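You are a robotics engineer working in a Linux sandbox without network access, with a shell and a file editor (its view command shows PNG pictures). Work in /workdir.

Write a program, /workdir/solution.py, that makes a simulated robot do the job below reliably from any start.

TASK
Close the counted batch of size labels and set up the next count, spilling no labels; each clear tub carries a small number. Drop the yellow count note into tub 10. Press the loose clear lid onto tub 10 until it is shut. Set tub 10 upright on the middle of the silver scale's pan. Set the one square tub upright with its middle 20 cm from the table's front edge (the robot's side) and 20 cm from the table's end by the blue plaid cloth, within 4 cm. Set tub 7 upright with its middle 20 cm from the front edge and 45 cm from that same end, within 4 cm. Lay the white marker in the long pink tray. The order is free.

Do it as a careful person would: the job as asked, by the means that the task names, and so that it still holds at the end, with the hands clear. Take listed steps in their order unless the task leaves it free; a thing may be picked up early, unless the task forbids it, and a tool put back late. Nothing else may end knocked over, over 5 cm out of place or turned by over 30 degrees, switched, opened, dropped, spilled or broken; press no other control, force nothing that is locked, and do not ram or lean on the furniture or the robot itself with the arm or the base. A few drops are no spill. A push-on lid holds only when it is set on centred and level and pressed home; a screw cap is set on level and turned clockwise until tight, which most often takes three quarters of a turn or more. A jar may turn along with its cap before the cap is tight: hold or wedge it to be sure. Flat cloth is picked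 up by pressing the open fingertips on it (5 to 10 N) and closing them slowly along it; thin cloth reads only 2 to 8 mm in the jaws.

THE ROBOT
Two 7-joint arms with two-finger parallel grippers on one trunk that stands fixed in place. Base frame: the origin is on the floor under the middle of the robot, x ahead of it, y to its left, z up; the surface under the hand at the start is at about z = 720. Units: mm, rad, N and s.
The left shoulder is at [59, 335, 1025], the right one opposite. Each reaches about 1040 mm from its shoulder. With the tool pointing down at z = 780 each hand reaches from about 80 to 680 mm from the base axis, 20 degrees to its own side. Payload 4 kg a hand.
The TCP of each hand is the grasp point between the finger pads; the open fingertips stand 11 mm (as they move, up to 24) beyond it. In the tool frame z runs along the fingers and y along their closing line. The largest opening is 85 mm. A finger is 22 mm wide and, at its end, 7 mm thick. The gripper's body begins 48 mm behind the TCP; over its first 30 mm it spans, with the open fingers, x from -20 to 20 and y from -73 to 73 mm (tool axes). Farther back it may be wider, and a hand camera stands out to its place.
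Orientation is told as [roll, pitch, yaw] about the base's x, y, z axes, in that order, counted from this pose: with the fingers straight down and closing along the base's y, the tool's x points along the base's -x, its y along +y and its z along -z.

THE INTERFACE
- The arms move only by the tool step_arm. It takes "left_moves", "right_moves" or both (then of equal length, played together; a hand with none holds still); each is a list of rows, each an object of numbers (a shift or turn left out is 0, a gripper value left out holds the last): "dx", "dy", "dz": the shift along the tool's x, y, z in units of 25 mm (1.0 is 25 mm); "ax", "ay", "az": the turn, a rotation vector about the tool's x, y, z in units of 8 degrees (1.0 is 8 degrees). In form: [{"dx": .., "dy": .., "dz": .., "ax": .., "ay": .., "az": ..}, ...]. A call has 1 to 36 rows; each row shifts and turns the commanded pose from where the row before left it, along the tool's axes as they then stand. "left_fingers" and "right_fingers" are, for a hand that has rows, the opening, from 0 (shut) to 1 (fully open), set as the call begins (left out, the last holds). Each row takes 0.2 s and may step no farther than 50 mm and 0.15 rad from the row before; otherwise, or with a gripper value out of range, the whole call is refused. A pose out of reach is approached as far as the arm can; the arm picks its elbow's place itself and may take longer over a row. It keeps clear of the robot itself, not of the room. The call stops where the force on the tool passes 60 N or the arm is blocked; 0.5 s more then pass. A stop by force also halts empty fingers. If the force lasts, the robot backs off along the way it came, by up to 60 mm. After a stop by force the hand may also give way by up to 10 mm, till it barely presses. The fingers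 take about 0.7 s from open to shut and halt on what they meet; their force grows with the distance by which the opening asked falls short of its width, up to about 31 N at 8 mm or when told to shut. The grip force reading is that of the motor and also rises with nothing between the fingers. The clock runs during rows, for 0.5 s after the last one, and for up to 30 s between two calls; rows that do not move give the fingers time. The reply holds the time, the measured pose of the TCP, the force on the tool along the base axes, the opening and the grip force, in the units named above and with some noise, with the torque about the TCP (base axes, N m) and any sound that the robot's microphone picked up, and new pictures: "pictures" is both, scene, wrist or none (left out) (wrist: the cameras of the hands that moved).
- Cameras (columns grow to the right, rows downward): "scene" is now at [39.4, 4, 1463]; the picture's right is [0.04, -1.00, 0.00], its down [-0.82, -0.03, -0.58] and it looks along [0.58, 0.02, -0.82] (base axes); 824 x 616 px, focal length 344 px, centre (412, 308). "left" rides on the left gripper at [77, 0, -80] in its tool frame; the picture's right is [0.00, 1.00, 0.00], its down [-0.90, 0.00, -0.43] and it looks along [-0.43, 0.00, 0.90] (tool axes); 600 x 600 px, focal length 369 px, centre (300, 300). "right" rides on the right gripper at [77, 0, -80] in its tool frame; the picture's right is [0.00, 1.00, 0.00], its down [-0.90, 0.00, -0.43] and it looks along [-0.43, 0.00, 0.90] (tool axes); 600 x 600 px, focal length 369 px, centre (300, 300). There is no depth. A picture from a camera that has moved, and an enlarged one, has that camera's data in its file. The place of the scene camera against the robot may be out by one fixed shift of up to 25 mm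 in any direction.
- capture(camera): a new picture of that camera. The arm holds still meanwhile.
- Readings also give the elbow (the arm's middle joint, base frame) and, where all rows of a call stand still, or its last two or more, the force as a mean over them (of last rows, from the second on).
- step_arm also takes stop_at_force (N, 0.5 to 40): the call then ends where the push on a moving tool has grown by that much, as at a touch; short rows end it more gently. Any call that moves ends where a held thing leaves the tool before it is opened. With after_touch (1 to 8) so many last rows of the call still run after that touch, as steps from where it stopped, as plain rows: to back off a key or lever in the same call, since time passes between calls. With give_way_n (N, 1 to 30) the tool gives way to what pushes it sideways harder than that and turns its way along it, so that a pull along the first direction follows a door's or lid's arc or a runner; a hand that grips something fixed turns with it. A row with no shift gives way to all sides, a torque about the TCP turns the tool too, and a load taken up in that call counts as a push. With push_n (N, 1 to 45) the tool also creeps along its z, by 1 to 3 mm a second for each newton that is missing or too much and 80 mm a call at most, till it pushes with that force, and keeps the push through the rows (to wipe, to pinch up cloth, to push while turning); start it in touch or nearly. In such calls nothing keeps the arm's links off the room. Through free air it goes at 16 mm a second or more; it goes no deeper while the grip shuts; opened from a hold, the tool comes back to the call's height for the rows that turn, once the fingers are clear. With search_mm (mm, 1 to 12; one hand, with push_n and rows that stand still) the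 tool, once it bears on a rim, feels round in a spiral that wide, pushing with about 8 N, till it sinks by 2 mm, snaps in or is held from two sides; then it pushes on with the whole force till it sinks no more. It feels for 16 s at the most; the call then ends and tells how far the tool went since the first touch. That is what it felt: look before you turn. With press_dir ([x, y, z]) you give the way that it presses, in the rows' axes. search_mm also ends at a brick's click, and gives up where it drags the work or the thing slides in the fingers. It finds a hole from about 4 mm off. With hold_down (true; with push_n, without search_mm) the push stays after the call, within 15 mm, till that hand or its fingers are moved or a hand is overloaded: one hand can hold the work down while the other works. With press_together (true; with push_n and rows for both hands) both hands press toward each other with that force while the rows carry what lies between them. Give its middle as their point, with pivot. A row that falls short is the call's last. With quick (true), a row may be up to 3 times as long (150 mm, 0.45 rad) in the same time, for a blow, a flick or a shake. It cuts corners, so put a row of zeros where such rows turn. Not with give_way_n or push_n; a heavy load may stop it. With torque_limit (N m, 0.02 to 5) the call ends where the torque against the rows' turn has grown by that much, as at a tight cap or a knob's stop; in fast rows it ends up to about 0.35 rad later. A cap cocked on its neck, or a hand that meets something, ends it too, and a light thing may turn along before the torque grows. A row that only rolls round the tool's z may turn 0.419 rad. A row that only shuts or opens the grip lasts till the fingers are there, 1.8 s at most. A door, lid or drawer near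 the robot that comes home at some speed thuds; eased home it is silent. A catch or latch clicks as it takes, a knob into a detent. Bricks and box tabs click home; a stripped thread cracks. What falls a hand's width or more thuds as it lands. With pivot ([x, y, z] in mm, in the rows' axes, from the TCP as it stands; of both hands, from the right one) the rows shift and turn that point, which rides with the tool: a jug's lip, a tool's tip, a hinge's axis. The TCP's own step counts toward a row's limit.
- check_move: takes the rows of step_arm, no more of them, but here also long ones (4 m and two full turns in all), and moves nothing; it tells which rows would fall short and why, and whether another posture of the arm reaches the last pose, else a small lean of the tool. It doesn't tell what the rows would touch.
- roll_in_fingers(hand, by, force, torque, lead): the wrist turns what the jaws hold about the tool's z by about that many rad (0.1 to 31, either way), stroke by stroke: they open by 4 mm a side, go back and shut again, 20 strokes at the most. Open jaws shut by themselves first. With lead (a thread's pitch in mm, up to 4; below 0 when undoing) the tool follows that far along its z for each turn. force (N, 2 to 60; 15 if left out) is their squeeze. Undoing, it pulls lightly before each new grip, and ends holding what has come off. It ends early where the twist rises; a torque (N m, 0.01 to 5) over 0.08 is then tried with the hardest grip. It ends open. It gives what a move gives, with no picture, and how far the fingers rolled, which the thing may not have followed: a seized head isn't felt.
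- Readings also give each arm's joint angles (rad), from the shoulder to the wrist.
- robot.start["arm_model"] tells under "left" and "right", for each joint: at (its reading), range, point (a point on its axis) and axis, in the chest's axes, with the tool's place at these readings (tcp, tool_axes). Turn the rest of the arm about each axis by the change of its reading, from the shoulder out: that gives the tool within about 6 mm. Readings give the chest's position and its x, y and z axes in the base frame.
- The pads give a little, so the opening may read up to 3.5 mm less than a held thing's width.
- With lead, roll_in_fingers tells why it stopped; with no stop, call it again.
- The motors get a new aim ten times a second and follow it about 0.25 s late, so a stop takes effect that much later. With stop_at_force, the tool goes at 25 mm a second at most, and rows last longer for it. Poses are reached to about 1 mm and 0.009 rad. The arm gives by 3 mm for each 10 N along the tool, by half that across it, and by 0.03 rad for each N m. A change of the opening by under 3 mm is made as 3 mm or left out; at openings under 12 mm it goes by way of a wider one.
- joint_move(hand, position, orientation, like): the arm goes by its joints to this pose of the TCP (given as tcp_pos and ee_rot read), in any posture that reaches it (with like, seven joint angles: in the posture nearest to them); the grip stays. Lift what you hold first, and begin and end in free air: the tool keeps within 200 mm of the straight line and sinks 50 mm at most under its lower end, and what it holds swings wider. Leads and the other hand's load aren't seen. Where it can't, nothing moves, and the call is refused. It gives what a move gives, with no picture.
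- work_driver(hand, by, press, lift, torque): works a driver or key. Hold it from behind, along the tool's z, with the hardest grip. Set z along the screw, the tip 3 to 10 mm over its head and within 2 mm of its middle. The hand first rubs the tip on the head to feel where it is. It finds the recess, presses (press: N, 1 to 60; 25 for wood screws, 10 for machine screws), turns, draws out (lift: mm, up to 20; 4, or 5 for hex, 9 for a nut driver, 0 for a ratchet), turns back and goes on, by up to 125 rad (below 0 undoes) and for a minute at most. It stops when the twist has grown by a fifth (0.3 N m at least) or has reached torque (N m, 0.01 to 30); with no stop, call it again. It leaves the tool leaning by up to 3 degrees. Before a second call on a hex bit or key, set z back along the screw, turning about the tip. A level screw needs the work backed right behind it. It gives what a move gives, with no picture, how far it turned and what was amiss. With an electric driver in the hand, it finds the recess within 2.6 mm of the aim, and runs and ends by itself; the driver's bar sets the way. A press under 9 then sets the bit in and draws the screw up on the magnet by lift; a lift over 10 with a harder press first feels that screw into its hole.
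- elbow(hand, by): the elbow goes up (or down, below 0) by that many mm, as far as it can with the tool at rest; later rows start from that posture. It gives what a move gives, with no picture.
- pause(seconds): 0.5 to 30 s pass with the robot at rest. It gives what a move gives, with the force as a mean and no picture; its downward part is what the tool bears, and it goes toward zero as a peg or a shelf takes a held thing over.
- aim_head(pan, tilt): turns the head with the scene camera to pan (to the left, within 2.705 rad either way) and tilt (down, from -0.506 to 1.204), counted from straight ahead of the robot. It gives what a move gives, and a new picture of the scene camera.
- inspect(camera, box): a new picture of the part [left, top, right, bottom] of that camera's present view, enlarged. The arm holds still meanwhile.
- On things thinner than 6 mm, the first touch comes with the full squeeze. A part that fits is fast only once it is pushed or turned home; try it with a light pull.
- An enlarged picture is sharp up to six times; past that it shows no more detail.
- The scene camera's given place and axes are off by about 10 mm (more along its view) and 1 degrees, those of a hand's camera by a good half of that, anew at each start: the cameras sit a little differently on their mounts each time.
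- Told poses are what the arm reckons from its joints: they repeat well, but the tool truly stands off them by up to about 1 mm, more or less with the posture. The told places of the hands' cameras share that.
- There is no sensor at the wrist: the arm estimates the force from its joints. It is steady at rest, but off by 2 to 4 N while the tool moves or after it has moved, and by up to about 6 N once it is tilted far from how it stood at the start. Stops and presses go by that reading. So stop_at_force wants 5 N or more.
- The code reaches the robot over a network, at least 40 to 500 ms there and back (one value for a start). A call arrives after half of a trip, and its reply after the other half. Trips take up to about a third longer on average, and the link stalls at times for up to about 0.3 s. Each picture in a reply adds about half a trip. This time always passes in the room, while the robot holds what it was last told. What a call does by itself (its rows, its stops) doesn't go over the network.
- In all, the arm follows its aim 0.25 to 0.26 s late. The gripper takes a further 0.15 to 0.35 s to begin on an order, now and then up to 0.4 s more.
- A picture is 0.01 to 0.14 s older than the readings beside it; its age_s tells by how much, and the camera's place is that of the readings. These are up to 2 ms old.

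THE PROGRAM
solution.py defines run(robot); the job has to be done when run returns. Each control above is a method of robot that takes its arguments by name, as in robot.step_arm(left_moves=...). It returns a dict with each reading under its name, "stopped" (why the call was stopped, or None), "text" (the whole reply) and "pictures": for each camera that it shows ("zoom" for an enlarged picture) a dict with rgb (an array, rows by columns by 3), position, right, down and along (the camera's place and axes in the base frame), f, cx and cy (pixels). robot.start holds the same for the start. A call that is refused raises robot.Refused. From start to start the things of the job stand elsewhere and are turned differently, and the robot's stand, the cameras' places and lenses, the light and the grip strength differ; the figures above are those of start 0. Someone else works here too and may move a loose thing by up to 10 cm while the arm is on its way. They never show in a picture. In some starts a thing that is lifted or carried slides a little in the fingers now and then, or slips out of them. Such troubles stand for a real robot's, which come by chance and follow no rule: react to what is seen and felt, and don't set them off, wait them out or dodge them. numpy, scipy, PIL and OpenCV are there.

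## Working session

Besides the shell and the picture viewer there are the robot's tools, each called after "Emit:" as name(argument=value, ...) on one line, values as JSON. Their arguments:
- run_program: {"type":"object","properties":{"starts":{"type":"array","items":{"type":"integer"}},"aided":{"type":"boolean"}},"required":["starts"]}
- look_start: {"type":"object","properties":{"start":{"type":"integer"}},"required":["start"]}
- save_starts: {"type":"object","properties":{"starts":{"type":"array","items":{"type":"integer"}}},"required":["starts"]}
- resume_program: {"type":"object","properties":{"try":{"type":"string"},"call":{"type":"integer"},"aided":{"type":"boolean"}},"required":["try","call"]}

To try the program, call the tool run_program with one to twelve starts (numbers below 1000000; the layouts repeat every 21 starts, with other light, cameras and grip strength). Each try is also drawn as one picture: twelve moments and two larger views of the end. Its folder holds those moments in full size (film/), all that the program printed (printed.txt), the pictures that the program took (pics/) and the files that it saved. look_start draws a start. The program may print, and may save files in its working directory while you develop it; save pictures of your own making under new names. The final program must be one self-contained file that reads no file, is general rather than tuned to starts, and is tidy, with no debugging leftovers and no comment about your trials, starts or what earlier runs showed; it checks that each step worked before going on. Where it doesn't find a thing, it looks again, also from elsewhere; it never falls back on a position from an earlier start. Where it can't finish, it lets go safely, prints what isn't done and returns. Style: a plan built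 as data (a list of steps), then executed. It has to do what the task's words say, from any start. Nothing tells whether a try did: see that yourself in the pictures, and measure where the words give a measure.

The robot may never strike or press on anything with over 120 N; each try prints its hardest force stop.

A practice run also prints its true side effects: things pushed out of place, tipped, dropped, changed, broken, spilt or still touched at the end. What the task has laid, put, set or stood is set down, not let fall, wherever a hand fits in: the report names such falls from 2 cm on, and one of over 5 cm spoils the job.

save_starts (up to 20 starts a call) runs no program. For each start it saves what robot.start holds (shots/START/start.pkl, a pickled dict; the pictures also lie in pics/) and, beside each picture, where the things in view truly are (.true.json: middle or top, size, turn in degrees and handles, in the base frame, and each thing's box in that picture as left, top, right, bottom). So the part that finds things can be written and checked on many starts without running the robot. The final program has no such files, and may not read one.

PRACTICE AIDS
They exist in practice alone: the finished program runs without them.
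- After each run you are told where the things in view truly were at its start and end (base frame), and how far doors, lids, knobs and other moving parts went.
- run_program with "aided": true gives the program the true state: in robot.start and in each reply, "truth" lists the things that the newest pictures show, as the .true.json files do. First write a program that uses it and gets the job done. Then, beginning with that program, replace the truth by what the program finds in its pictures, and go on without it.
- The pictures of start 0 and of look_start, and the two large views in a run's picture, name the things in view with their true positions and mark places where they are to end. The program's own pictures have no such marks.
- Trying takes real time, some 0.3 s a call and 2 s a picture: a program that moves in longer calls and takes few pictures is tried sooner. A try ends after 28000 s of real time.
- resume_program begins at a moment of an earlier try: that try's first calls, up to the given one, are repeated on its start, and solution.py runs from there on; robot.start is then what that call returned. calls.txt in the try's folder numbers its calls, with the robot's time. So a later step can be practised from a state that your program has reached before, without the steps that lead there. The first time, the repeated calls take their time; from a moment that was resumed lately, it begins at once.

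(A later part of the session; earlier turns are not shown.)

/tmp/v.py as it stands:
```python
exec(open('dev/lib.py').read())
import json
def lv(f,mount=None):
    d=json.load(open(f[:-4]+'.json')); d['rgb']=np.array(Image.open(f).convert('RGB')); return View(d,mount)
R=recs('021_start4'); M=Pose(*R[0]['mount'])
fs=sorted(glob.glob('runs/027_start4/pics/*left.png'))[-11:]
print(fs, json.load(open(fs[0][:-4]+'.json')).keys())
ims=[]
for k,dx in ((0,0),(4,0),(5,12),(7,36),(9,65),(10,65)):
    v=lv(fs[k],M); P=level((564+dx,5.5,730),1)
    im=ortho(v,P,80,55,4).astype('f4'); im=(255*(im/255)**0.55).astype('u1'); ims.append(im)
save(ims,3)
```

View /workdir/my/ends107.png

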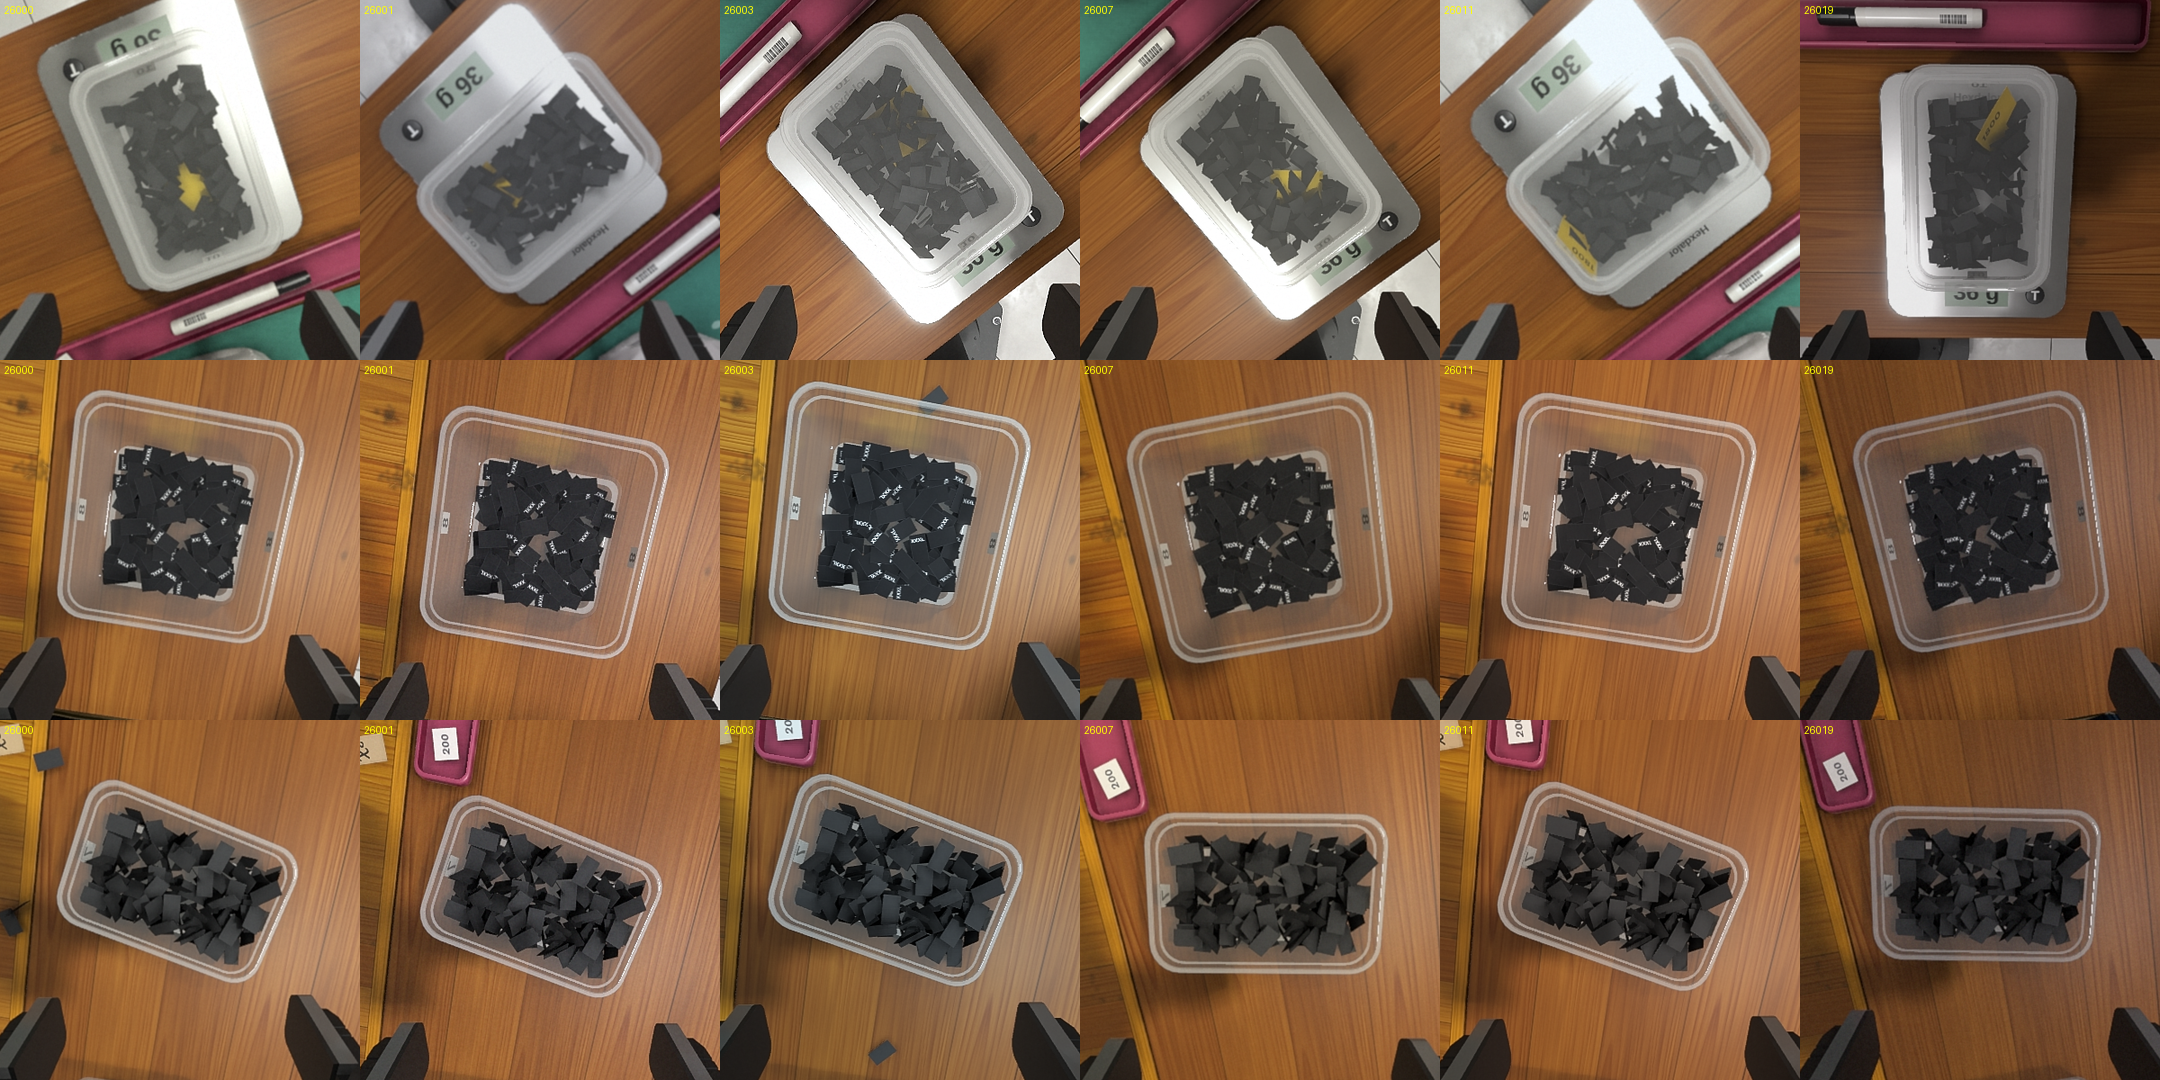

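View /workdir/my/last107.png

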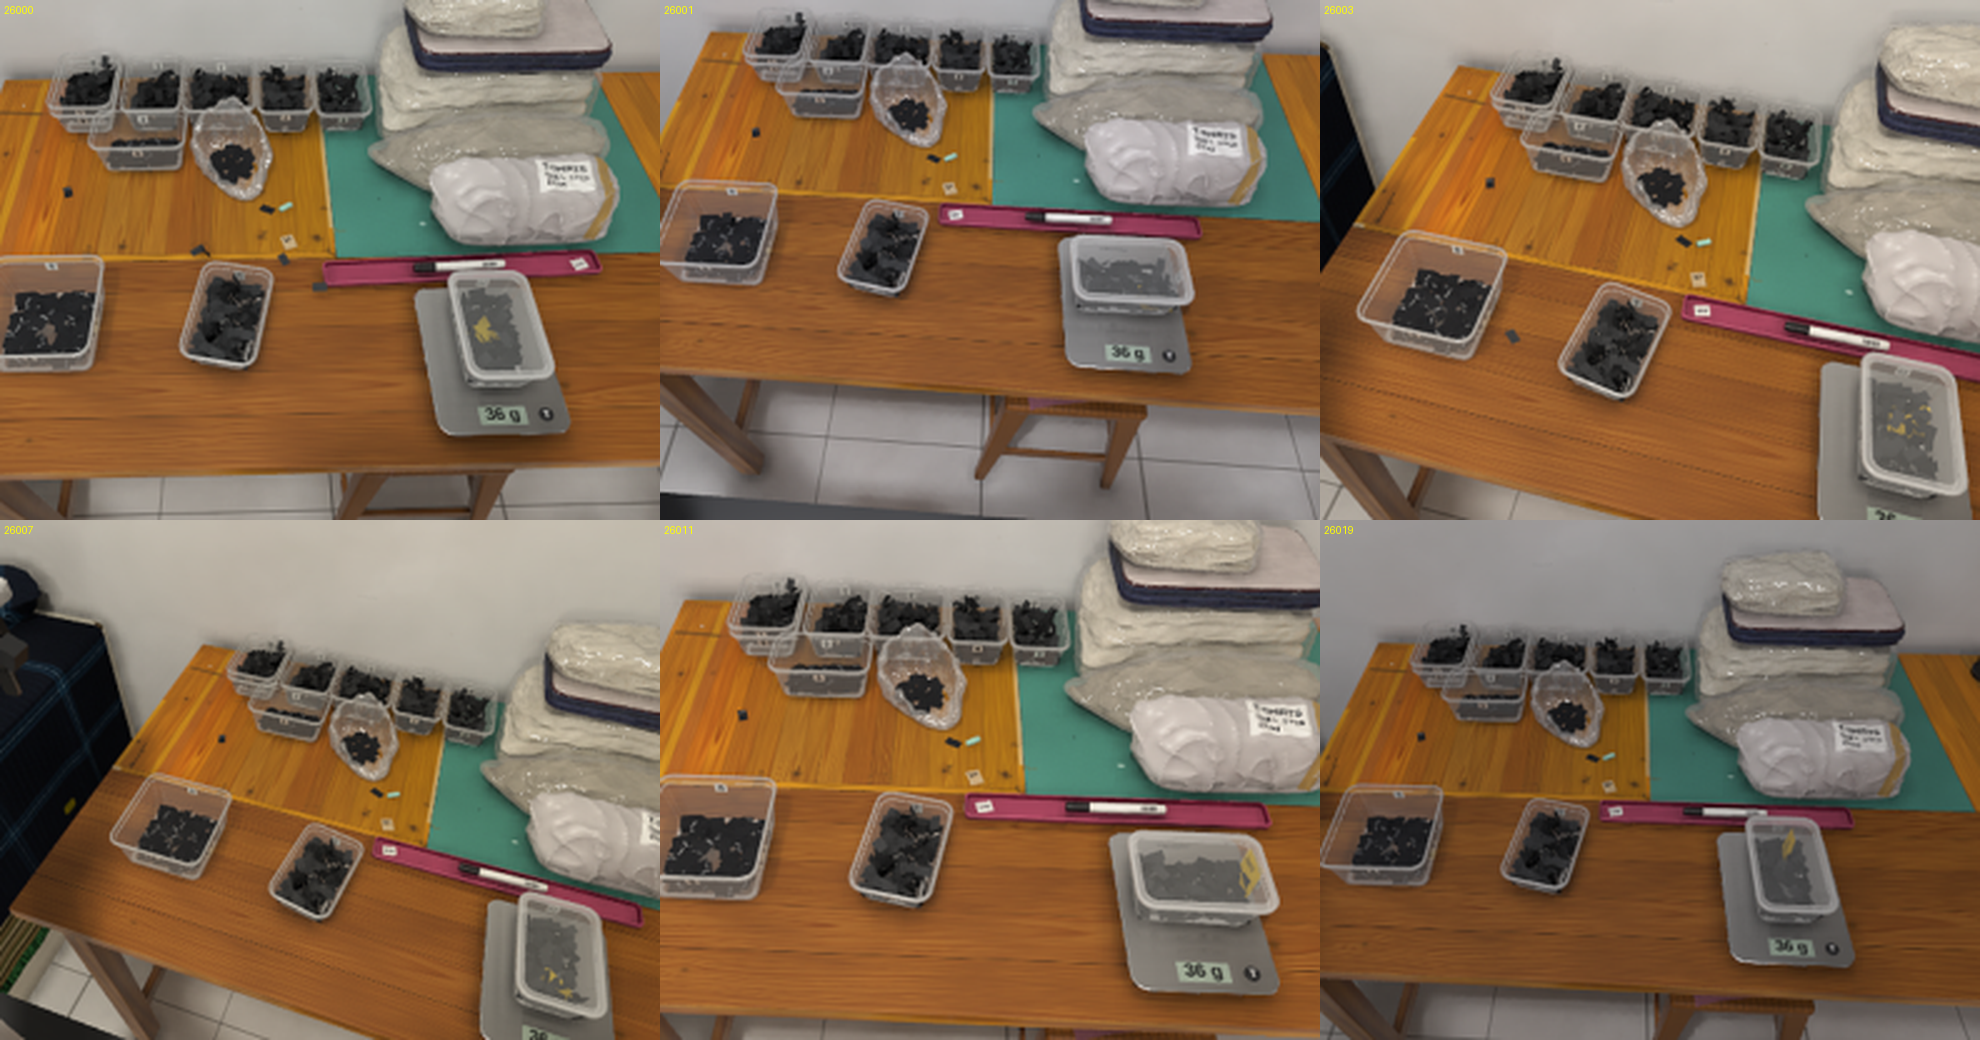

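View /workdir/my/loose107.png

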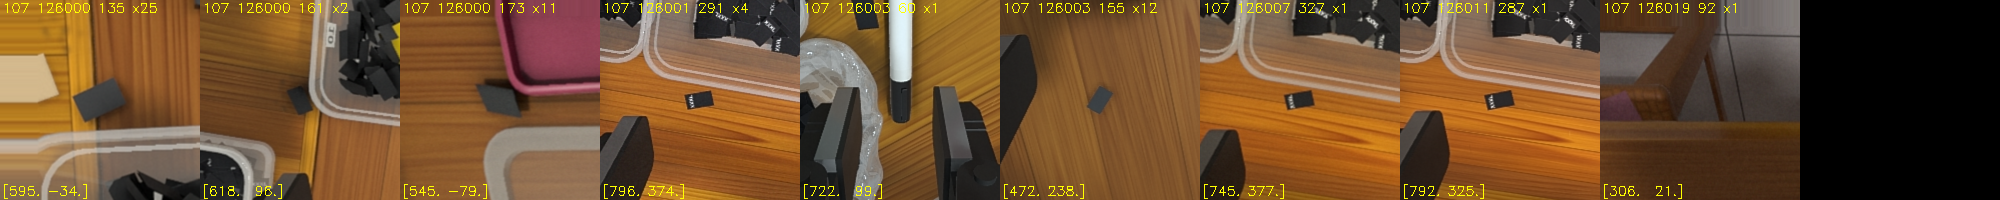

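```bash
cd /workdir && sed -n 105,175p runs/107_start126000/calls.txt | cut -c1-60 | paste - - - ; ls runs/107_start126000/pics | grep png | tr '\n' ' '; echo; sed -n 105,175p runs/107_start126003/calls.txt | cut -c1-60 | paste - - - ;  ls runs/107_start126003/pics | grep png | tr '\n' ' '; cat dev/top.py; ls dev
```

```text
105 263.8 s step_arm	106 265.1 s step_arm	107 269.9 s step_arm
108 270.4 s capture	109 275.6 s pause	110 276.1 s capture
111 281.4 s pause	112 282.0 s capture	113 287.2 s pause
114 287.8 s capture	115 293.1 s pause	116 293.6 s capture
117 295.5 s step_arm	118 296.1 s capture	119 301.4 s pause
120 301.9 s capture	121 307.1 s pause	122 307.6 s capture
123 312.9 s pause	124 313.4 s capture	125 318.6 s pause
126 319.2 s capture	127 321.3 s step_arm	128 322.9 s step_arm
129 325.2 s joint_move	130 327.3 s step_arm	131 327.9 s capture
132 332.6 s joint_move	133 336.6 s joint_move	134 338.1 s step_arm
135 338.7 s capture	136 340.6 s step_arm	137 343.1 s joint_move
138 343.5 s capture	139 349.0 s joint_move	140 350.8 s step_arm
141 352.2 s step_arm	142 352.7 s capture	143 354.7 s step_arm
144 356.9 s step_arm	145 358.7 s step_arm	146 359.9 s step_arm
147 361.5 s step_arm	148 363.1 s step_arm	149 364.4 s step_arm
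150 367.6 s step_arm	151 370.5 s step_arm	152 372.1 s step_arm
153 372.6 s capture	154 375.1 s step_arm	155 376.9 s step_arm
156 378.7 s step_arm	157 380.0 s step_arm	158 381.4 s step_arm
159 382.6 s step_arm	160 383.8 s step_arm	161 385.0 s step_arm
162 386.2 s step_arm	163 386.7 s capture	164 391.9 s pause
165 392.4 s capture	166 397.7 s pause	167 398.2 s capture
168 403.4 s pause	169 403.9 s capture	170 409.1 s pause
171 409.7 s capture	172 411.8 s step_arm	173 413.4 s step_arm
174 416.0 s joint_move	175 418.0 s step_arm	
000_left.png 000_right.png 000_scene.png 005_left.png 009_left.png 013_left.png 017_left.png 021_left.png 024_left.png 028_right.png 032_right.png 036_right.png 040_right.png 044_right.png 046_right.png 049_right.png 052_right.png 059_right.png 080_right.png 082_right.png 087_left.png 089_left.png 091_zoom.png 094_left.png 101_left.png 113_left.png 128_left.png 135_left.png 137_left.png 139_left.png 142_left.png 144_left.png 146_left.png 148_left.png 151_left.png 153_left.png 155_left.png 161_left.png 165_right.png 169_right.png 173_right.png 185_right.png 196_right.png 198_right.png 200_right.png 203_right.png 205_right.png 210_right.png 213_right.png 226_right.png 228_right.png 231_right.png 233_right.png 235_right.png 241_right.png 245_right.png 248_right.png 265_right.png 267_right.png 270_right.png 272_right.png 274_right.png 276_right.png 278_right.png 280_right.png 283_right.png 285_right.png 291_right.png 293_right.png 297_left.png 300_left.png 316_left.png 320_right.png 323_right.png 324_zoom.png 328_right.png 345_right.png 347_right.png 350_right.png 354_right.png 356_right.png 359_left.png 362_left.png 
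105 235.8 s step_arm	106 238.6 s step_arm	107 240.1 s step_arm
108 240.9 s step_arm	109 245.2 s step_arm	110 245.3 s capture
111 250.0 s pause	112 250.2 s capture	113 254.9 s pause
114 255.0 s capture	115 259.7 s pause	116 259.9 s capture
117 264.6 s pause	118 264.7 s capture	119 269.4 s pause
120 269.5 s capture	121 274.2 s pause	122 274.4 s capture
123 276.0 s step_arm	124 277.3 s step_arm	125 279.5 s joint_move
126 281.1 s step_arm	127 281.3 s capture	128 283.4 s joint_move
129 284.4 s step_arm	130 284.6 s capture	131 286.0 s step_arm
132 287.9 s joint_move	133 288.1 s capture	134 291.1 s joint_move
135 294.6 s joint_move	136 296.3 s step_arm	137 297.3 s step_arm
138 297.4 s capture	139 298.8 s step_arm	140 300.6 s step_arm
141 302.1 s step_arm	142 302.9 s step_arm	143 304.3 s step_arm
144 305.6 s step_arm	145 306.4 s step_arm	146 309.3 s step_arm
147 312.8 s step_arm	148 314.1 s step_arm	149 314.2 s capture
150 316.2 s step_arm	151 317.0 s step_arm	152 317.9 s step_arm
153 318.7 s step_arm	154 320.1 s step_arm	155 321.4 s step_arm
156 322.2 s step_arm	157 323.3 s step_arm	158 324.1 s step_arm
159 325.0 s step_arm	160 325.8 s step_arm	161 326.1 s capture
162 330.8 s pause	163 330.9 s capture	164 335.6 s pause
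165 335.8 s capture	166 340.5 s pause	167 340.6 s capture
168 345.4 s pause	169 345.5 s capture	170 350.2 s pause
171 350.3 s capture	172 355.0 s pause	173 355.1 s capture
174 356.7 s step_arm	175 358.0 s step_arm	
000_left.png 000_right.png 000_scene.png 005_left.png 009_left.png 013_left.png 016_left.png 020_left.png 023_left.png 027_right.png 031_right.png 035_right.png 038_right.png 042_right.png 045_right.png 048_right.png 051_right.png 060_left.png 082_right.png 084_right.png 089_left.png 091_left.png 092_zoom.png 096_left.png 102_left.png 113_left.png 128_left.png 135_left.png 138_left.png 140_left.png 142_left.png 145_left.png 147_left.png 149_left.png 155_left.png 158_left.png 161_left.png 167_right.png 179_right.png 191_right.png 194_right.png 196_right.png 198_right.png 200_right.png 203_right.png 205_right.png 211_left.png 215_left.png 227_left.png 230_left.png 232_left.png 234_left.png 236_left.png 244_right.png 248_left.png 252_right.png 269_right.png 272_right.png 274_right.png 276_right.png 278_right.png 280_right.png 282_right.png 285_right.png 287_right.png 289_right.png 293_right.png 295_right.png 298_left.png 302_left.png 317_left.png 321_left.png 323_left.png 324_zoom.png 329_right.png 347_left.png 350_right.png 353_right.png 357_right.png 359_right.png 362_left.png 365_left.png # top.py run x y half [from to]: every hand picture that sees this table spot, warped to a top view
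import sys,glob,json,cv2,numpy as np
run=glob.glob(f'/workdir/runs/{sys.argv[1]}*')[0]; x,y,H=map(float,sys.argv[2:5]); a,b=(map(int,sys.argv[5:7]) if len(sys.argv)>6 else (0,9999))
S=int(sys.argv[7]) if len(sys.argv)>7 else 250
u=np.linspace(H,-H,S); P=np.stack(np.broadcast_arrays(x+u[:,None],y+u[None,:],720.),-1)
out=[]
for f in sorted(glob.glob(run+'/pics/*.png')):
    n=int(f.split('/')[-1][:3])
    if 'zoom' in f or not a<=n<=b: continue
    j=json.load(open(f[:-4]+'.json')); d=P-j['position']; z=d@j['along']
    c=j['cx']+j['f']*(d@j['right'])/z; r=j['cy']+j['f']*(d@j['down'])/z
    im=cv2.imread(f); m=S//2
    if z[m,m]<0 or not(0<c[m,m]<im.shape[1] and 0<r[m,m]<im.shape[0]): continue
    w=cv2.remap(im,np.where(z>0,c,-9).astype('f4'),r.astype('f4'),cv2.INTER_LINEAR); cv2.putText(w,f.split('/')[-1][:5],(3,14),0,.5,(0,255,255),1); out.append(w)
C=2000//S
while len(out)%C: out.append(out[0]*0)
cv2.imwrite('/workdir/my/a.png',np.vstack([np.hstack(out[i:i+C]) for i in range(0,len(out),C)])); print(len(out))
base.py
build.sh
c1.py
c2.py
c3.py
c4.py
c5.py
c6.py
cand.py
cands.pkl
cands2.pkl
debug.py
dims.py
e.py
e1.py
e2.py
e3.py
e4.py
e5.py
e6.py
e7.py
ed.py
ends.py
final_v1.py
final_v2.py
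final_v3.py
final_v4.py
final_v5.py
heap.py
heap2.py
hull.pkl
hull.py
hull2.py
k1.py
kin.py
last.py
lc.sh
lg.sh
lib.py
loose.py
mk.sh
mont.py
mosaic.py
mounts.pkl
p1_motion.py
p2_vision.py
p3_hand.py
p4_world.py
p5_job.py
parts_v4
plan7.py
pm.py
q1.py
q10.py
q11.py
q12.py
q13.py
q14.py
q15.py
q16.py
q17.py
q18.py
q19.py
q2.py
q20.py
q21.py
q22.py
q23.py
q3.py
q4.py
q5.py
q6.py
q7.py
q8.py
q9.py
show.py
shut.pkl
sm.py
sweep.py
t1.py
t2.py
top.py
tops.pkl
tops.py
tops2.py
tops3.py
tops4.py
v1.py
v2.py
v3.py
x1.py
x2.py
x_drop7.py
x_pinch.py
x_t7.py
xa.py
xb.py
xd.sh
xdata.py
xdrop.py
xf.sh
xfast.py
xlib.py
xp.sh
xq.sh
xr.sh
xs.py
xt.py
xw.sh
y0.py
y1.py
y2.py
y3.py
zm.py
zs.py
```

```bash
cd /workdir && cat > dev/seq.py <<'E'
# seq.py run size cols n n n ...: program pictures side by side
import sys,glob,cv2,numpy as np
run=glob.glob(f'/workdir/runs/{sys.argv[1]}*')[0]; S,C=int(sys.argv[2]),int(sys.argv[3])
out=[]
for n in sys.argv[4:]:
    for f in sorted(glob.glob(f'{run}/pics/{int(n):03d}_*.png')):
        im=cv2.resize(cv2.imread(f),(S,S),interpolation=cv2.INTER_AREA); cv2.putText(im,f.split('/')[-1][:5],(3,14),0,.5,(0,255,255),1); out.append(im)
while len(out)%C: out.append(out[0]*0)
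cv2.imwrite('/workdir/my/a.png',np.vstack([np.hstack(out[i:i+C]) for i in range(0,len(out),C)]))
E
python3 dev/seq.py 107_start126000 400 5 094 128 135 137 139 142 144 146 148 151 153 155 161 169 185; cp my/a.png my/b.png; python3 dev/seq.py 107_start126003 400 5 089 128 135 138 140 142 145 147 149 155; sed -n 92,108p runs/107_start126000/calls.txt | paste - - -
```

```text
92 235.6 s step_arm	93 236.8 s step_arm	94 238.6 s step_arm
95 241.2 s step_arm	96 243.0 s step_arm	97 244.3 s step_arm
98 245.7 s step_arm	99 247.9 s step_arm	100 250.9 s step_arm
101 255.0 s step_arm	102 255.6 s capture	103 258.9 s step_arm
104 262.2 s step_arm	105 263.8 s step_arm	106 265.1 s step_arm
107 269.9 s step_arm	108 270.4 s capture	
```

View /workdir/my/b.png

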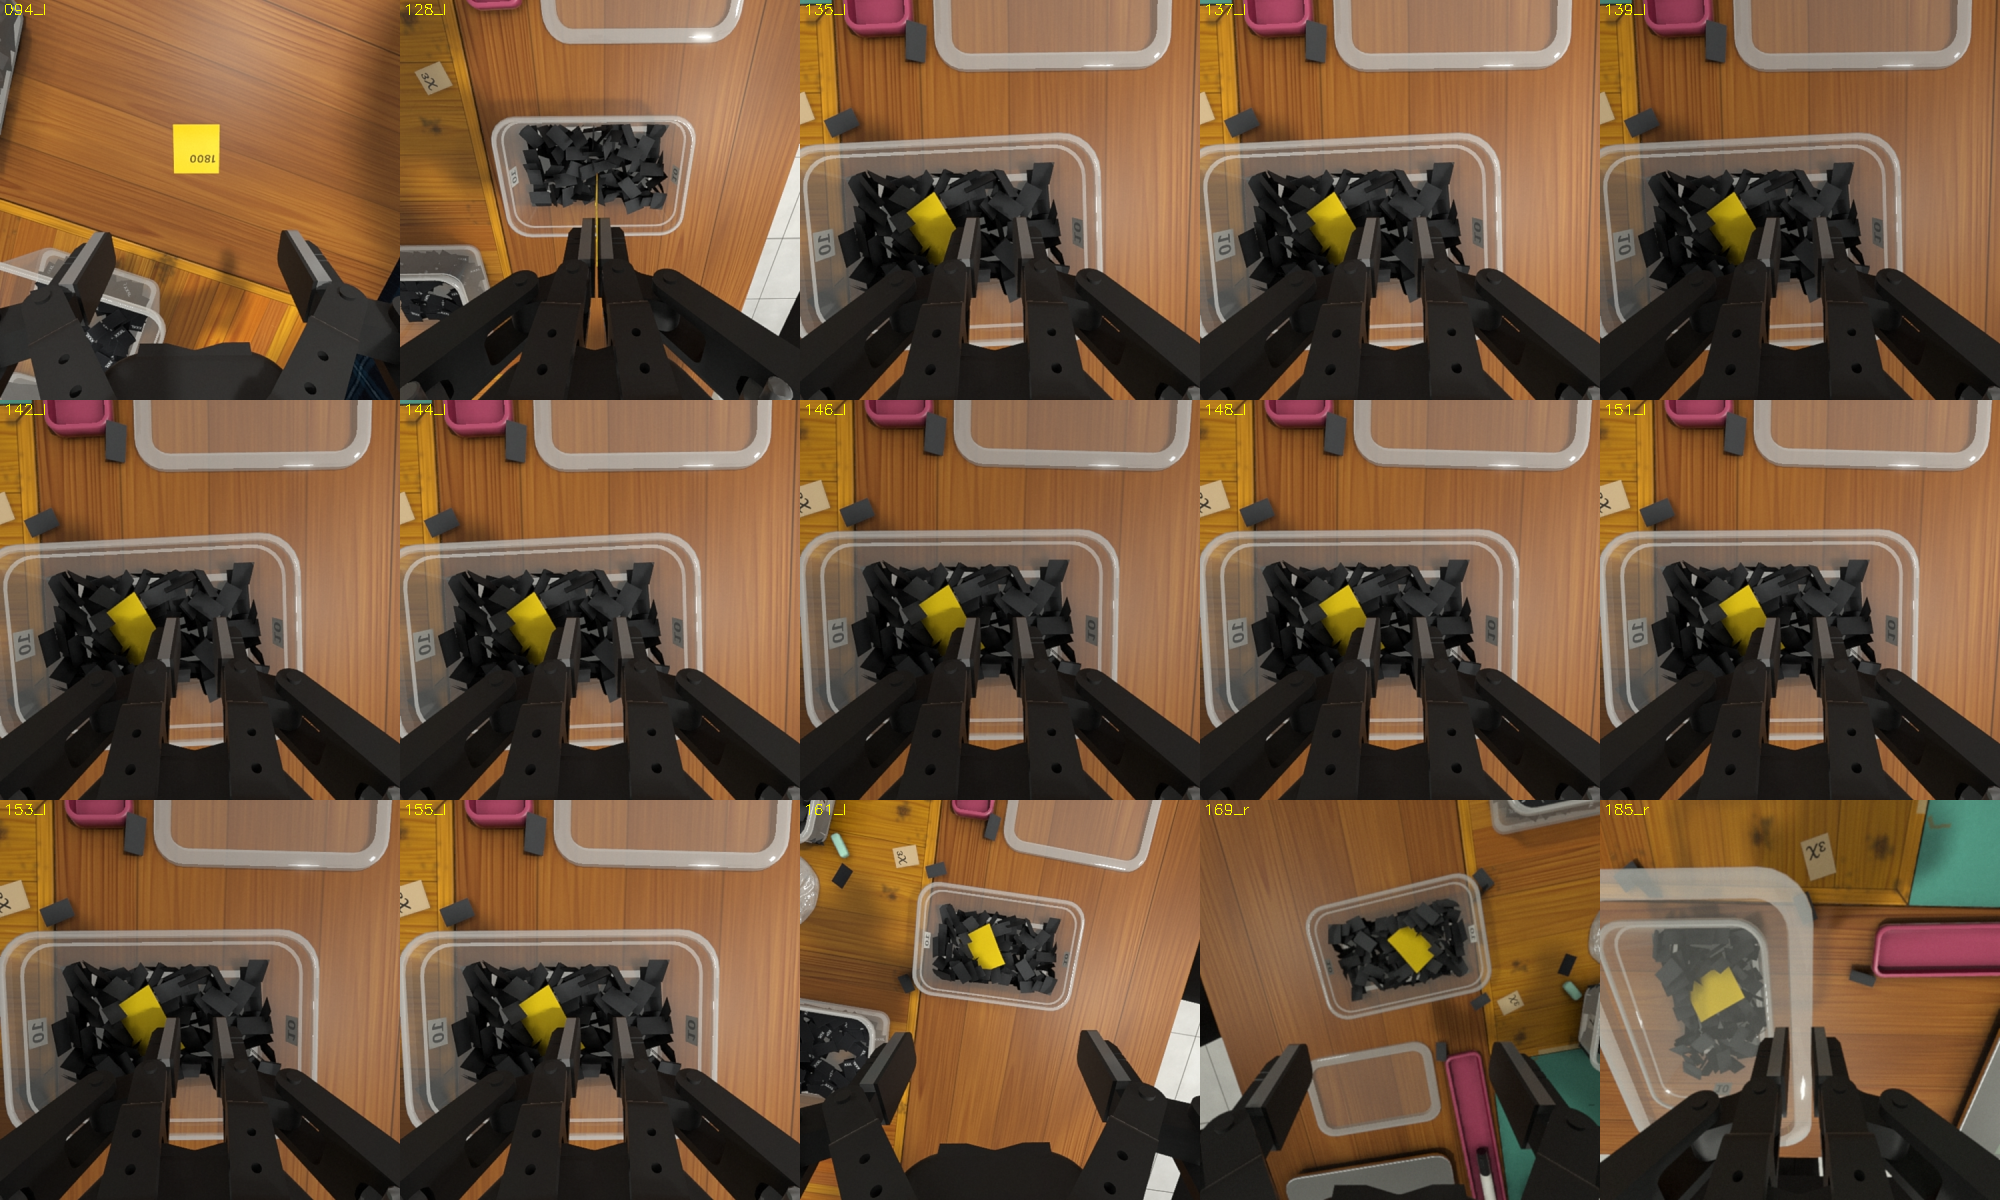

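View /workdir/my/a.png

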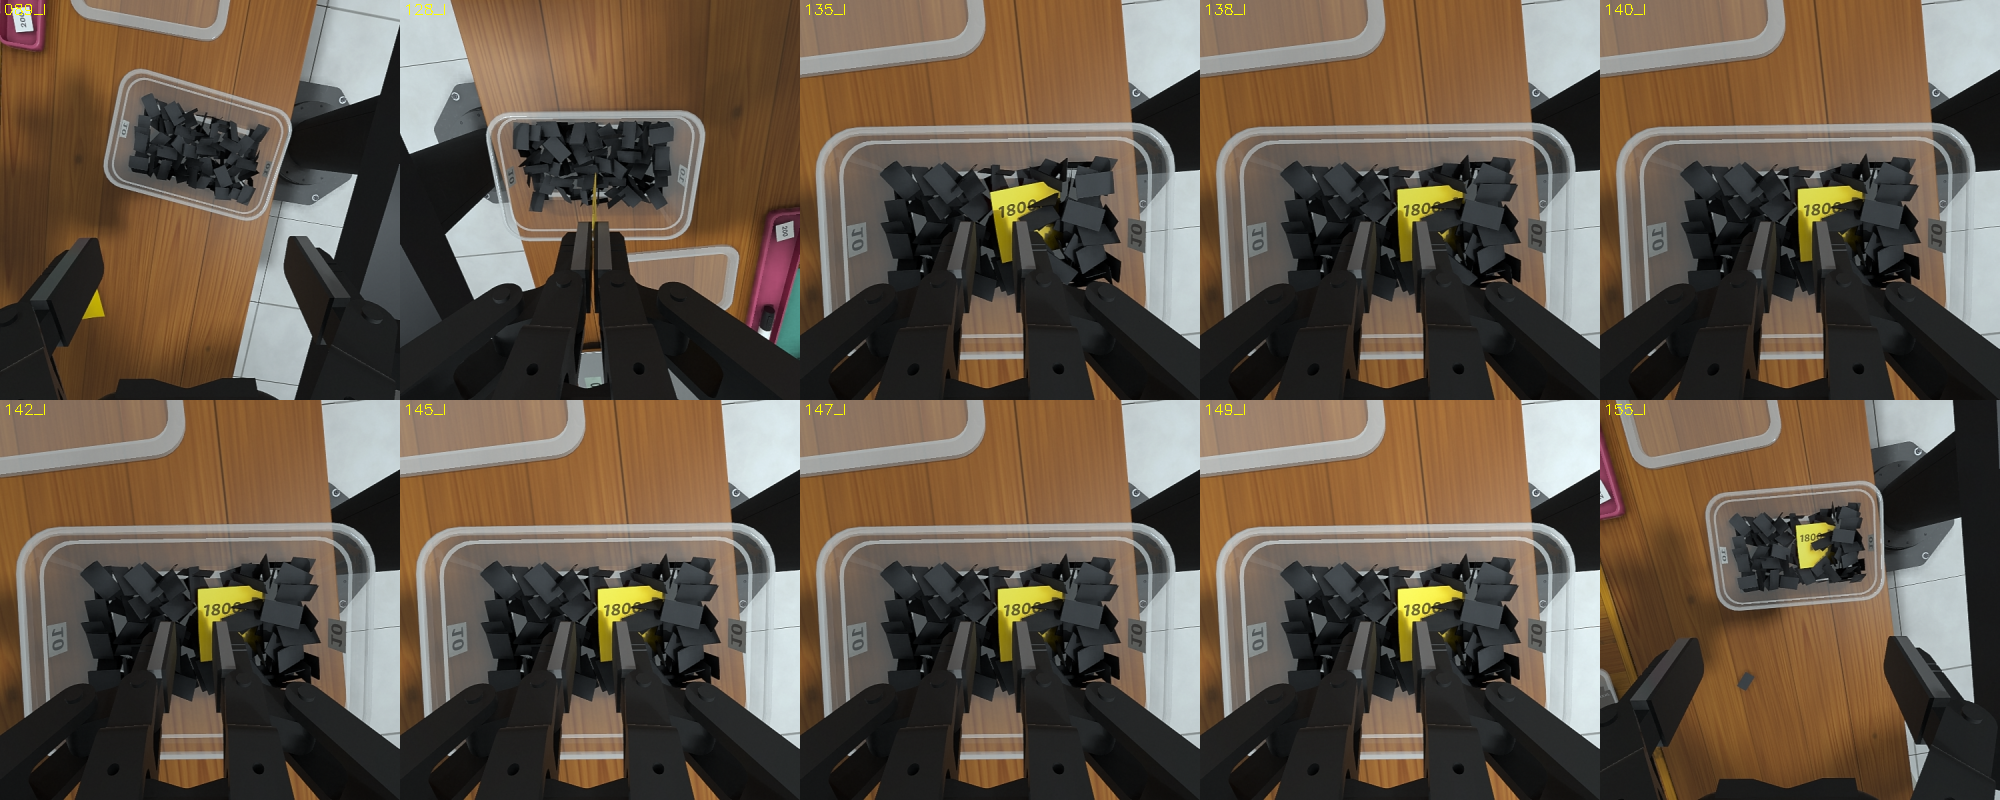

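```bash
cd /workdir && for f in dev/xd.sh dev/xdrop.py dev/xq.sh dev/xr.sh dev/xw.sh dev/build.sh; do echo "== $f"; cat $f; done; for v in 1 2 3 4; do echo "== v$v"; sed -n '/^def way_to_drop/,/^def note_is_in_tub/p' dev/final_v$v.py | md5sum; done; sed -n '/^def way_to_drop/,/^def note_is_in_tub/p' dev/final_v1.py; sed -n '/^class Shape/,/^def contrast/p' solution.py; grep -n "^NOTE\|^TUB_10\|^LID\|^SHUT" -A1 solution.py
```

```text
== dev/xd.sh
#!/bin/sh
cd /workdir; s=$1; shift; (cat dev/xdrop.py; echo "def run(robot): trial(robot,$*)") > /tmp/x.py; dev/xp.sh /tmp/x.py $s
== dev/xdrop.py
def truth_of(w,name):
    return next((t for t in w.link.readings['truth'] if t['name']==name),None)
def tubpose(w):
    t=truth_of(w,'number 10 tub'); return level((*t['centre'][:2],776.5),t['yaw']-90)
def state(w,tag,t0,end):
    w.link('capture',camera='left'); tub=tubpose(w); n=truth_of(w,'count note')
    c=(tub@end).inverse().apply(n['own_corners'])+[0,0,56.5] if n else None
    print(tag,'tub',(tub.p-t0.p)[:2],round(tub.yaw-t0.yaw),'note',None if c is None else c.round().astype(int).tolist())
def trial(robot,lean,xt,zt,opening=10,back=40):
    w=mkworld(robot); h=w.hands[0]; w.link('capture',camera='left'); t0=tubpose(w)
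    end=min([level((0,0,0),180*k) for k in (0,1)],key=lambda e:norm((t0@e).apply([70,0,0])-h.shoulder)); E=t0@end
    opts=[E@tips_at((xt,0,zt),turn(Y,lean)@down(f)) for f in (90,-90)]
    g=min(opts,key=lambda p:p.gap(h.pose)[1]-300*min(0.3,h.arm.margin([h.pose,p.shifted(60*Z),p])))
    h.move(g.shifted(60*Z),stride=25); h.move(g.shifted(10*Z),stride=15);  h.move(g,stride=5)
    state(w,'held',t0,end); h.step([{}],opening); state(w,'open',t0,end)
    h.move(g.backed(back),stride=8); state(w,'back',t0,end)
    h.move(h.pose.shifted(40*Z),stride=15); state(w,'up',t0,end)
    for s in (3,10): w.link('pause',seconds=s); state(w,s,t0,end)
== dev/xq.sh
#!/bin/sh
# xq.sh exp.py layout: parts + debug + bare world (no mounts), for resume
cd /workdir; python3 - $2 > /tmp/model.py <<'PY'
import pickle,sys,numpy as np
s=pickle.load(open(f'shots/{sys.argv[1]}/start.pkl','rb'))
def L(x): return {k:L(v) for k,v in x.items()} if isinstance(x,dict) else np.asarray(x).tolist()
print("_MODEL =",L({k:s[k] for k in ('arm_model','chest position','chest axes')}))
print('''
def _run(robot):
    robot.start.update(_MODEL); w=World(robot)
    if 'left_tcp_pos' not in robot.start: w.link('pause',seconds=0.5)
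    exp(w)
''')
PY
cat dev/p[0-9]_*.py dev/debug.py /tmp/model.py $1 > solution.py
== dev/xr.sh
#!/bin/sh
# xr.sh exp.py run : parts + debug + world restored from that run's log (for resume); exp defines exp(w)
cd /workdir; python3 - $2 > /tmp/model.py <<'PY'
import pickle,sys,re,numpy as np
run=sys.argv[1]; n=int(run.split('start')[1])%21
s=pickle.load(open(f'shots/{n}/start.pkl','rb'))
def L(x): return {k:L(v) for k,v in x.items()} if isinstance(x,dict) else np.asarray(x).tolist()
print("_MODEL =",L({k:s[k] for k in ('arm_model','chest position','chest axes')}))
log=open(f'runs/{run}/log.txt').read()
num=lambda t:[float(x) for x in t.split()]
print('_MOUNTS =',[(num(m[1]),num(m[2])) for m in re.finditer(r'mount \w+ \[(.*?)\] \[(.*?)\]',log)][:2])
m=re.search(r'table \[(.*?)\] (\S+)',log); print('_TABLE =',(num(m[1]),float(m[2])))
print('_WHERE =',{m[1]:(num(m[2]),float(m[3])) for m in re.finditer(r'survey (.*?) \[(.*?)\] (\S+)',log)})
print('''
def _run(robot):
    robot.start.update(_MODEL); w=World(robot)
    if 'left_tcp_pos' not in robot.start: w.link('pause',seconds=0.5)
    for h,(p,r) in zip(w.hands,_MOUNTS): h.mount=Pose(np.array(p),cv2.Rodrigues(np.radians(r))[0])
    w.table=level(*_TABLE); w.corner=TableCorner("the table", 280, -450, 0, 0, wooden)
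    for s in THINGS:
        if s.name in _WHERE: w.where[s]=level(*_WHERE[s.name])
    exp(w)
def hide(w):
    h=w.working; h.rise(); h.swing(Pose(np.array([200,700*h.sign,1040.]),down(90*h.sign))); w.link('aim_head',pan=2.6,tilt=-0.5)
''')
PY
cat dev/p[0-9]_*.py dev/debug.py /tmp/model.py $1 > solution.py
== dev/xw.sh
#!/bin/sh
# xw.sh layout [extra.py]: whole debug program, for resume from any try
cd /workdir; python3 - $1 > /tmp/model.py <<'PY'
import pickle,sys,numpy as np
s=pickle.load(open(f'shots/{sys.argv[1]}/start.pkl','rb'))
def L(x): return {k:L(v) for k,v in x.items()} if isinstance(x,dict) else np.asarray(x).tolist()
print("_MODEL =",L({k:s[k] for k in ('arm_model','chest position','chest axes')}))
print('''
_whole=_run
def _run(robot):
    robot.start.update(_MODEL)
    if 'left_tcp_pos' not in robot.start: robot.start.update(robot.pause(seconds=0.5))
    _whole(robot)
''')
PY
cat dev/p[0-9]_*.py dev/debug.py /tmp/model.py $2 > solution.py
== dev/build.sh
#!/bin/sh
# build.sh [extra files...]: parts + extras -> solution.py
cd /workdir; cat dev/p[0-9]_*.py "$@" > solution.py; python3 -m pyflakes solution.py 2>/dev/null | head; python3 -c "import ast;ast.parse(open('solution.py').read())"; wc -l solution.py
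== v1
9dcfa400898f2067a5e0073731180a89  -
== v2
1ae22dfda230b063921b177f4267b4f4  -
== v3
1ae22dfda230b063921b177f4267b4f4  -
== v4
1ae22dfda230b063921b177f4267b4f4  -
def way_to_drop(hand, tub):
    """From where the hand is to over the tub, aslant down to near the labels, and upright there.

    Let go like that, the note falls flat onto the labels instead of cutting in between them."""
    ways = []
    for end, flip in product((tub, tub @ HALF_TURN), (90, -90)):
        drop = end @ tips_at((8, 0, -8.5), turn(Y, 39) @ down(flip))
        inside = end @ tips_at(-15 * Z, down(flip) @ turn(Y, 22))
        over = end @ tips_at(76 * Z, down(flip))
        ways.append([hand.pose, over, drop.shifted(55 * Z), drop, inside])
    ways.sort(key=lambda way: way[0].gap(way[1])[1])
    return max(ways, key=lambda way: min(hand.arm.margin(way), 0.25))


def guard_tub(world, hand):
    """Keeps the fingers inside tub 10 till it and what is in it have come to rest.

    While the labels give way under the note, the light tub may slide. The fingers stop it, and
    nudge it back to see whether it stays."""
    station, tub = hand.pose, world.where[TUB_10]
    home = tub.p
    for _ in range(6):
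        views, at_rest = hand.wait_for_rest()
        tub = match_around(TUB_10, views, tub, in_sight=0.35)[0]
        outward = home - tub.p
        if np.any(abs(outward @ tub.R[:, :2]) > (44, 20)):
            hand.move(station.shifted(30 * outward / norm(outward)), station, stride=10)
        elif at_rest:
            break
    world.note_place(TUB_10, tub)
    hand.move(station.shifted(40 * Z), stride=10)


def drop_note(world):
    hand = world.hands[int(world.side < 0)]
    tub = world.locate(TUB_10, hand)
    take_note(world, hand)
    hand.move(way_to_drop(hand, tub)[1], stride=25)
    if not world.is_still_there(TUB_10, hand):
        world.locate(TUB_10, hand)
    tub = world.where[TUB_10]
    _, *approach, drop, inside = way_to_drop(hand, tub)
    hand.move(*approach, stride=25)
    hand.move(drop, stride=10, stop_at_force=8)
    if hand.opening < 0.5:
        hand.taken_at = None
        raise Trouble("the note is no longer in the jaws")
    release(world, level(at_height(tub.p, TABLE_Z + NOTE.height), 0), 18, inside)
    guard_tub(world, hand)


def note_is_in_tub(world):
class Shape:
    """A thing as its outline from above: a rounded rectangle, long along its own x."""
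    name: str
    length: float
    width: float
    corner: float
    height: float           # of the outline over what the thing stands on
    cue: object             # what is higher inside the outline than outside
    band: float = 0.0       # the width of the rim, if only that shows
    number: str = ""
    sure: float = 0.68      # the share of the outline that has to show
    in_sight: float = 0.75  # the share of it that a close look has in sight, glare aside
    blur: float = 0.7       # how far off the outline its edge may show, besides a pixel
    beyond: tuple = (0.0, 2.0)      # how far the body stands past the outline's ends, and over it

    def outline(self):
        """Points along the outline and their outward normals."""
        points, normals = [], []
        for side in range(4):
            out, along = heading(90 * side), heading(90 * side + 90)
            size = np.array([self.length, self.width])[[side % 2, 1 - side % 2]]
            deep, wide = size / 2 - self.corner
            count = max(2, min(20, round(wide / 2.5)))
            for part in (np.arange(count) + 0.5) / count * 2 - 1:
                points.append((deep + self.corner) * out + part * wide * along)
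                normals.append(out)
            for angle in (22.5, 45, 67.5) if self.corner > 10 else ():
                normals.append(heading(90 * side + angle))
                points.append(deep * out + wide * along + self.corner * normals[-1])
        return np.array(points), np.array(normals)

    def distance(self, pose, points):
        """How far points lie outside the thing's body."""
        local = pose.inverse().apply(points)
        core = np.array([self.length / 2 + self.beyond[0], self.width / 2]) - self.corner
        beside = np.linalg.norm(np.maximum(abs(local[..., :2]) - core, 0), axis=-1) - self.corner
        return np.maximum(beside, local[..., 2] - self.beyond[1])

    def underside(self):
        body = replace(self, length=self.length + 2 * self.beyond[0])
        return body.outline()[0] - self.height * Z


def contrast(shape, sample):
534:NOTE = Shape("the note", 46, 45.5, 0, 1, yellow, sure=0.55, blur=1.2)
535:LID = Shape("the lid", 161.5, 109.7, 22, 4, pale, band=10)
536:TUB_10 = Shape("tub 10", 158.6, 106.8, 20.5, 56.5, pale, band=4.5, number="10")
537-TUB_7 = Shape("tub 7", 158.4, 105.3, 20.5, 42.4, pale, band=4.5, number="7")
--
539:SHUT_TUB = replace(LID, name="tub 10 with its lid", height=58, sure=0.5, in_sight=0.5)
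540-SCALE = Shape("the scale", 219.5, 169, 20, 17.5, grey, sure=0.6, blur=2.0)
--
543:LID_ON_TUB = 59.0           # the height of the loose lid's outline over the table
544-MARKER_IN_TRAY = 11.0
545:NOTE_YELLOW = 0.9
546-HALF_TURN = level((0, 0, 0), 180)
--
1101:LID_WELL = 3.3              # the lid's sunken middle lies this far under its outline
1102-HEAP = 34.0                 # labels that leave the rim free lie less high over the table
--
1309:NOTE_INSET = 6.0            # the note's middle lies this far inside the table's end to be pinched
1310-
```

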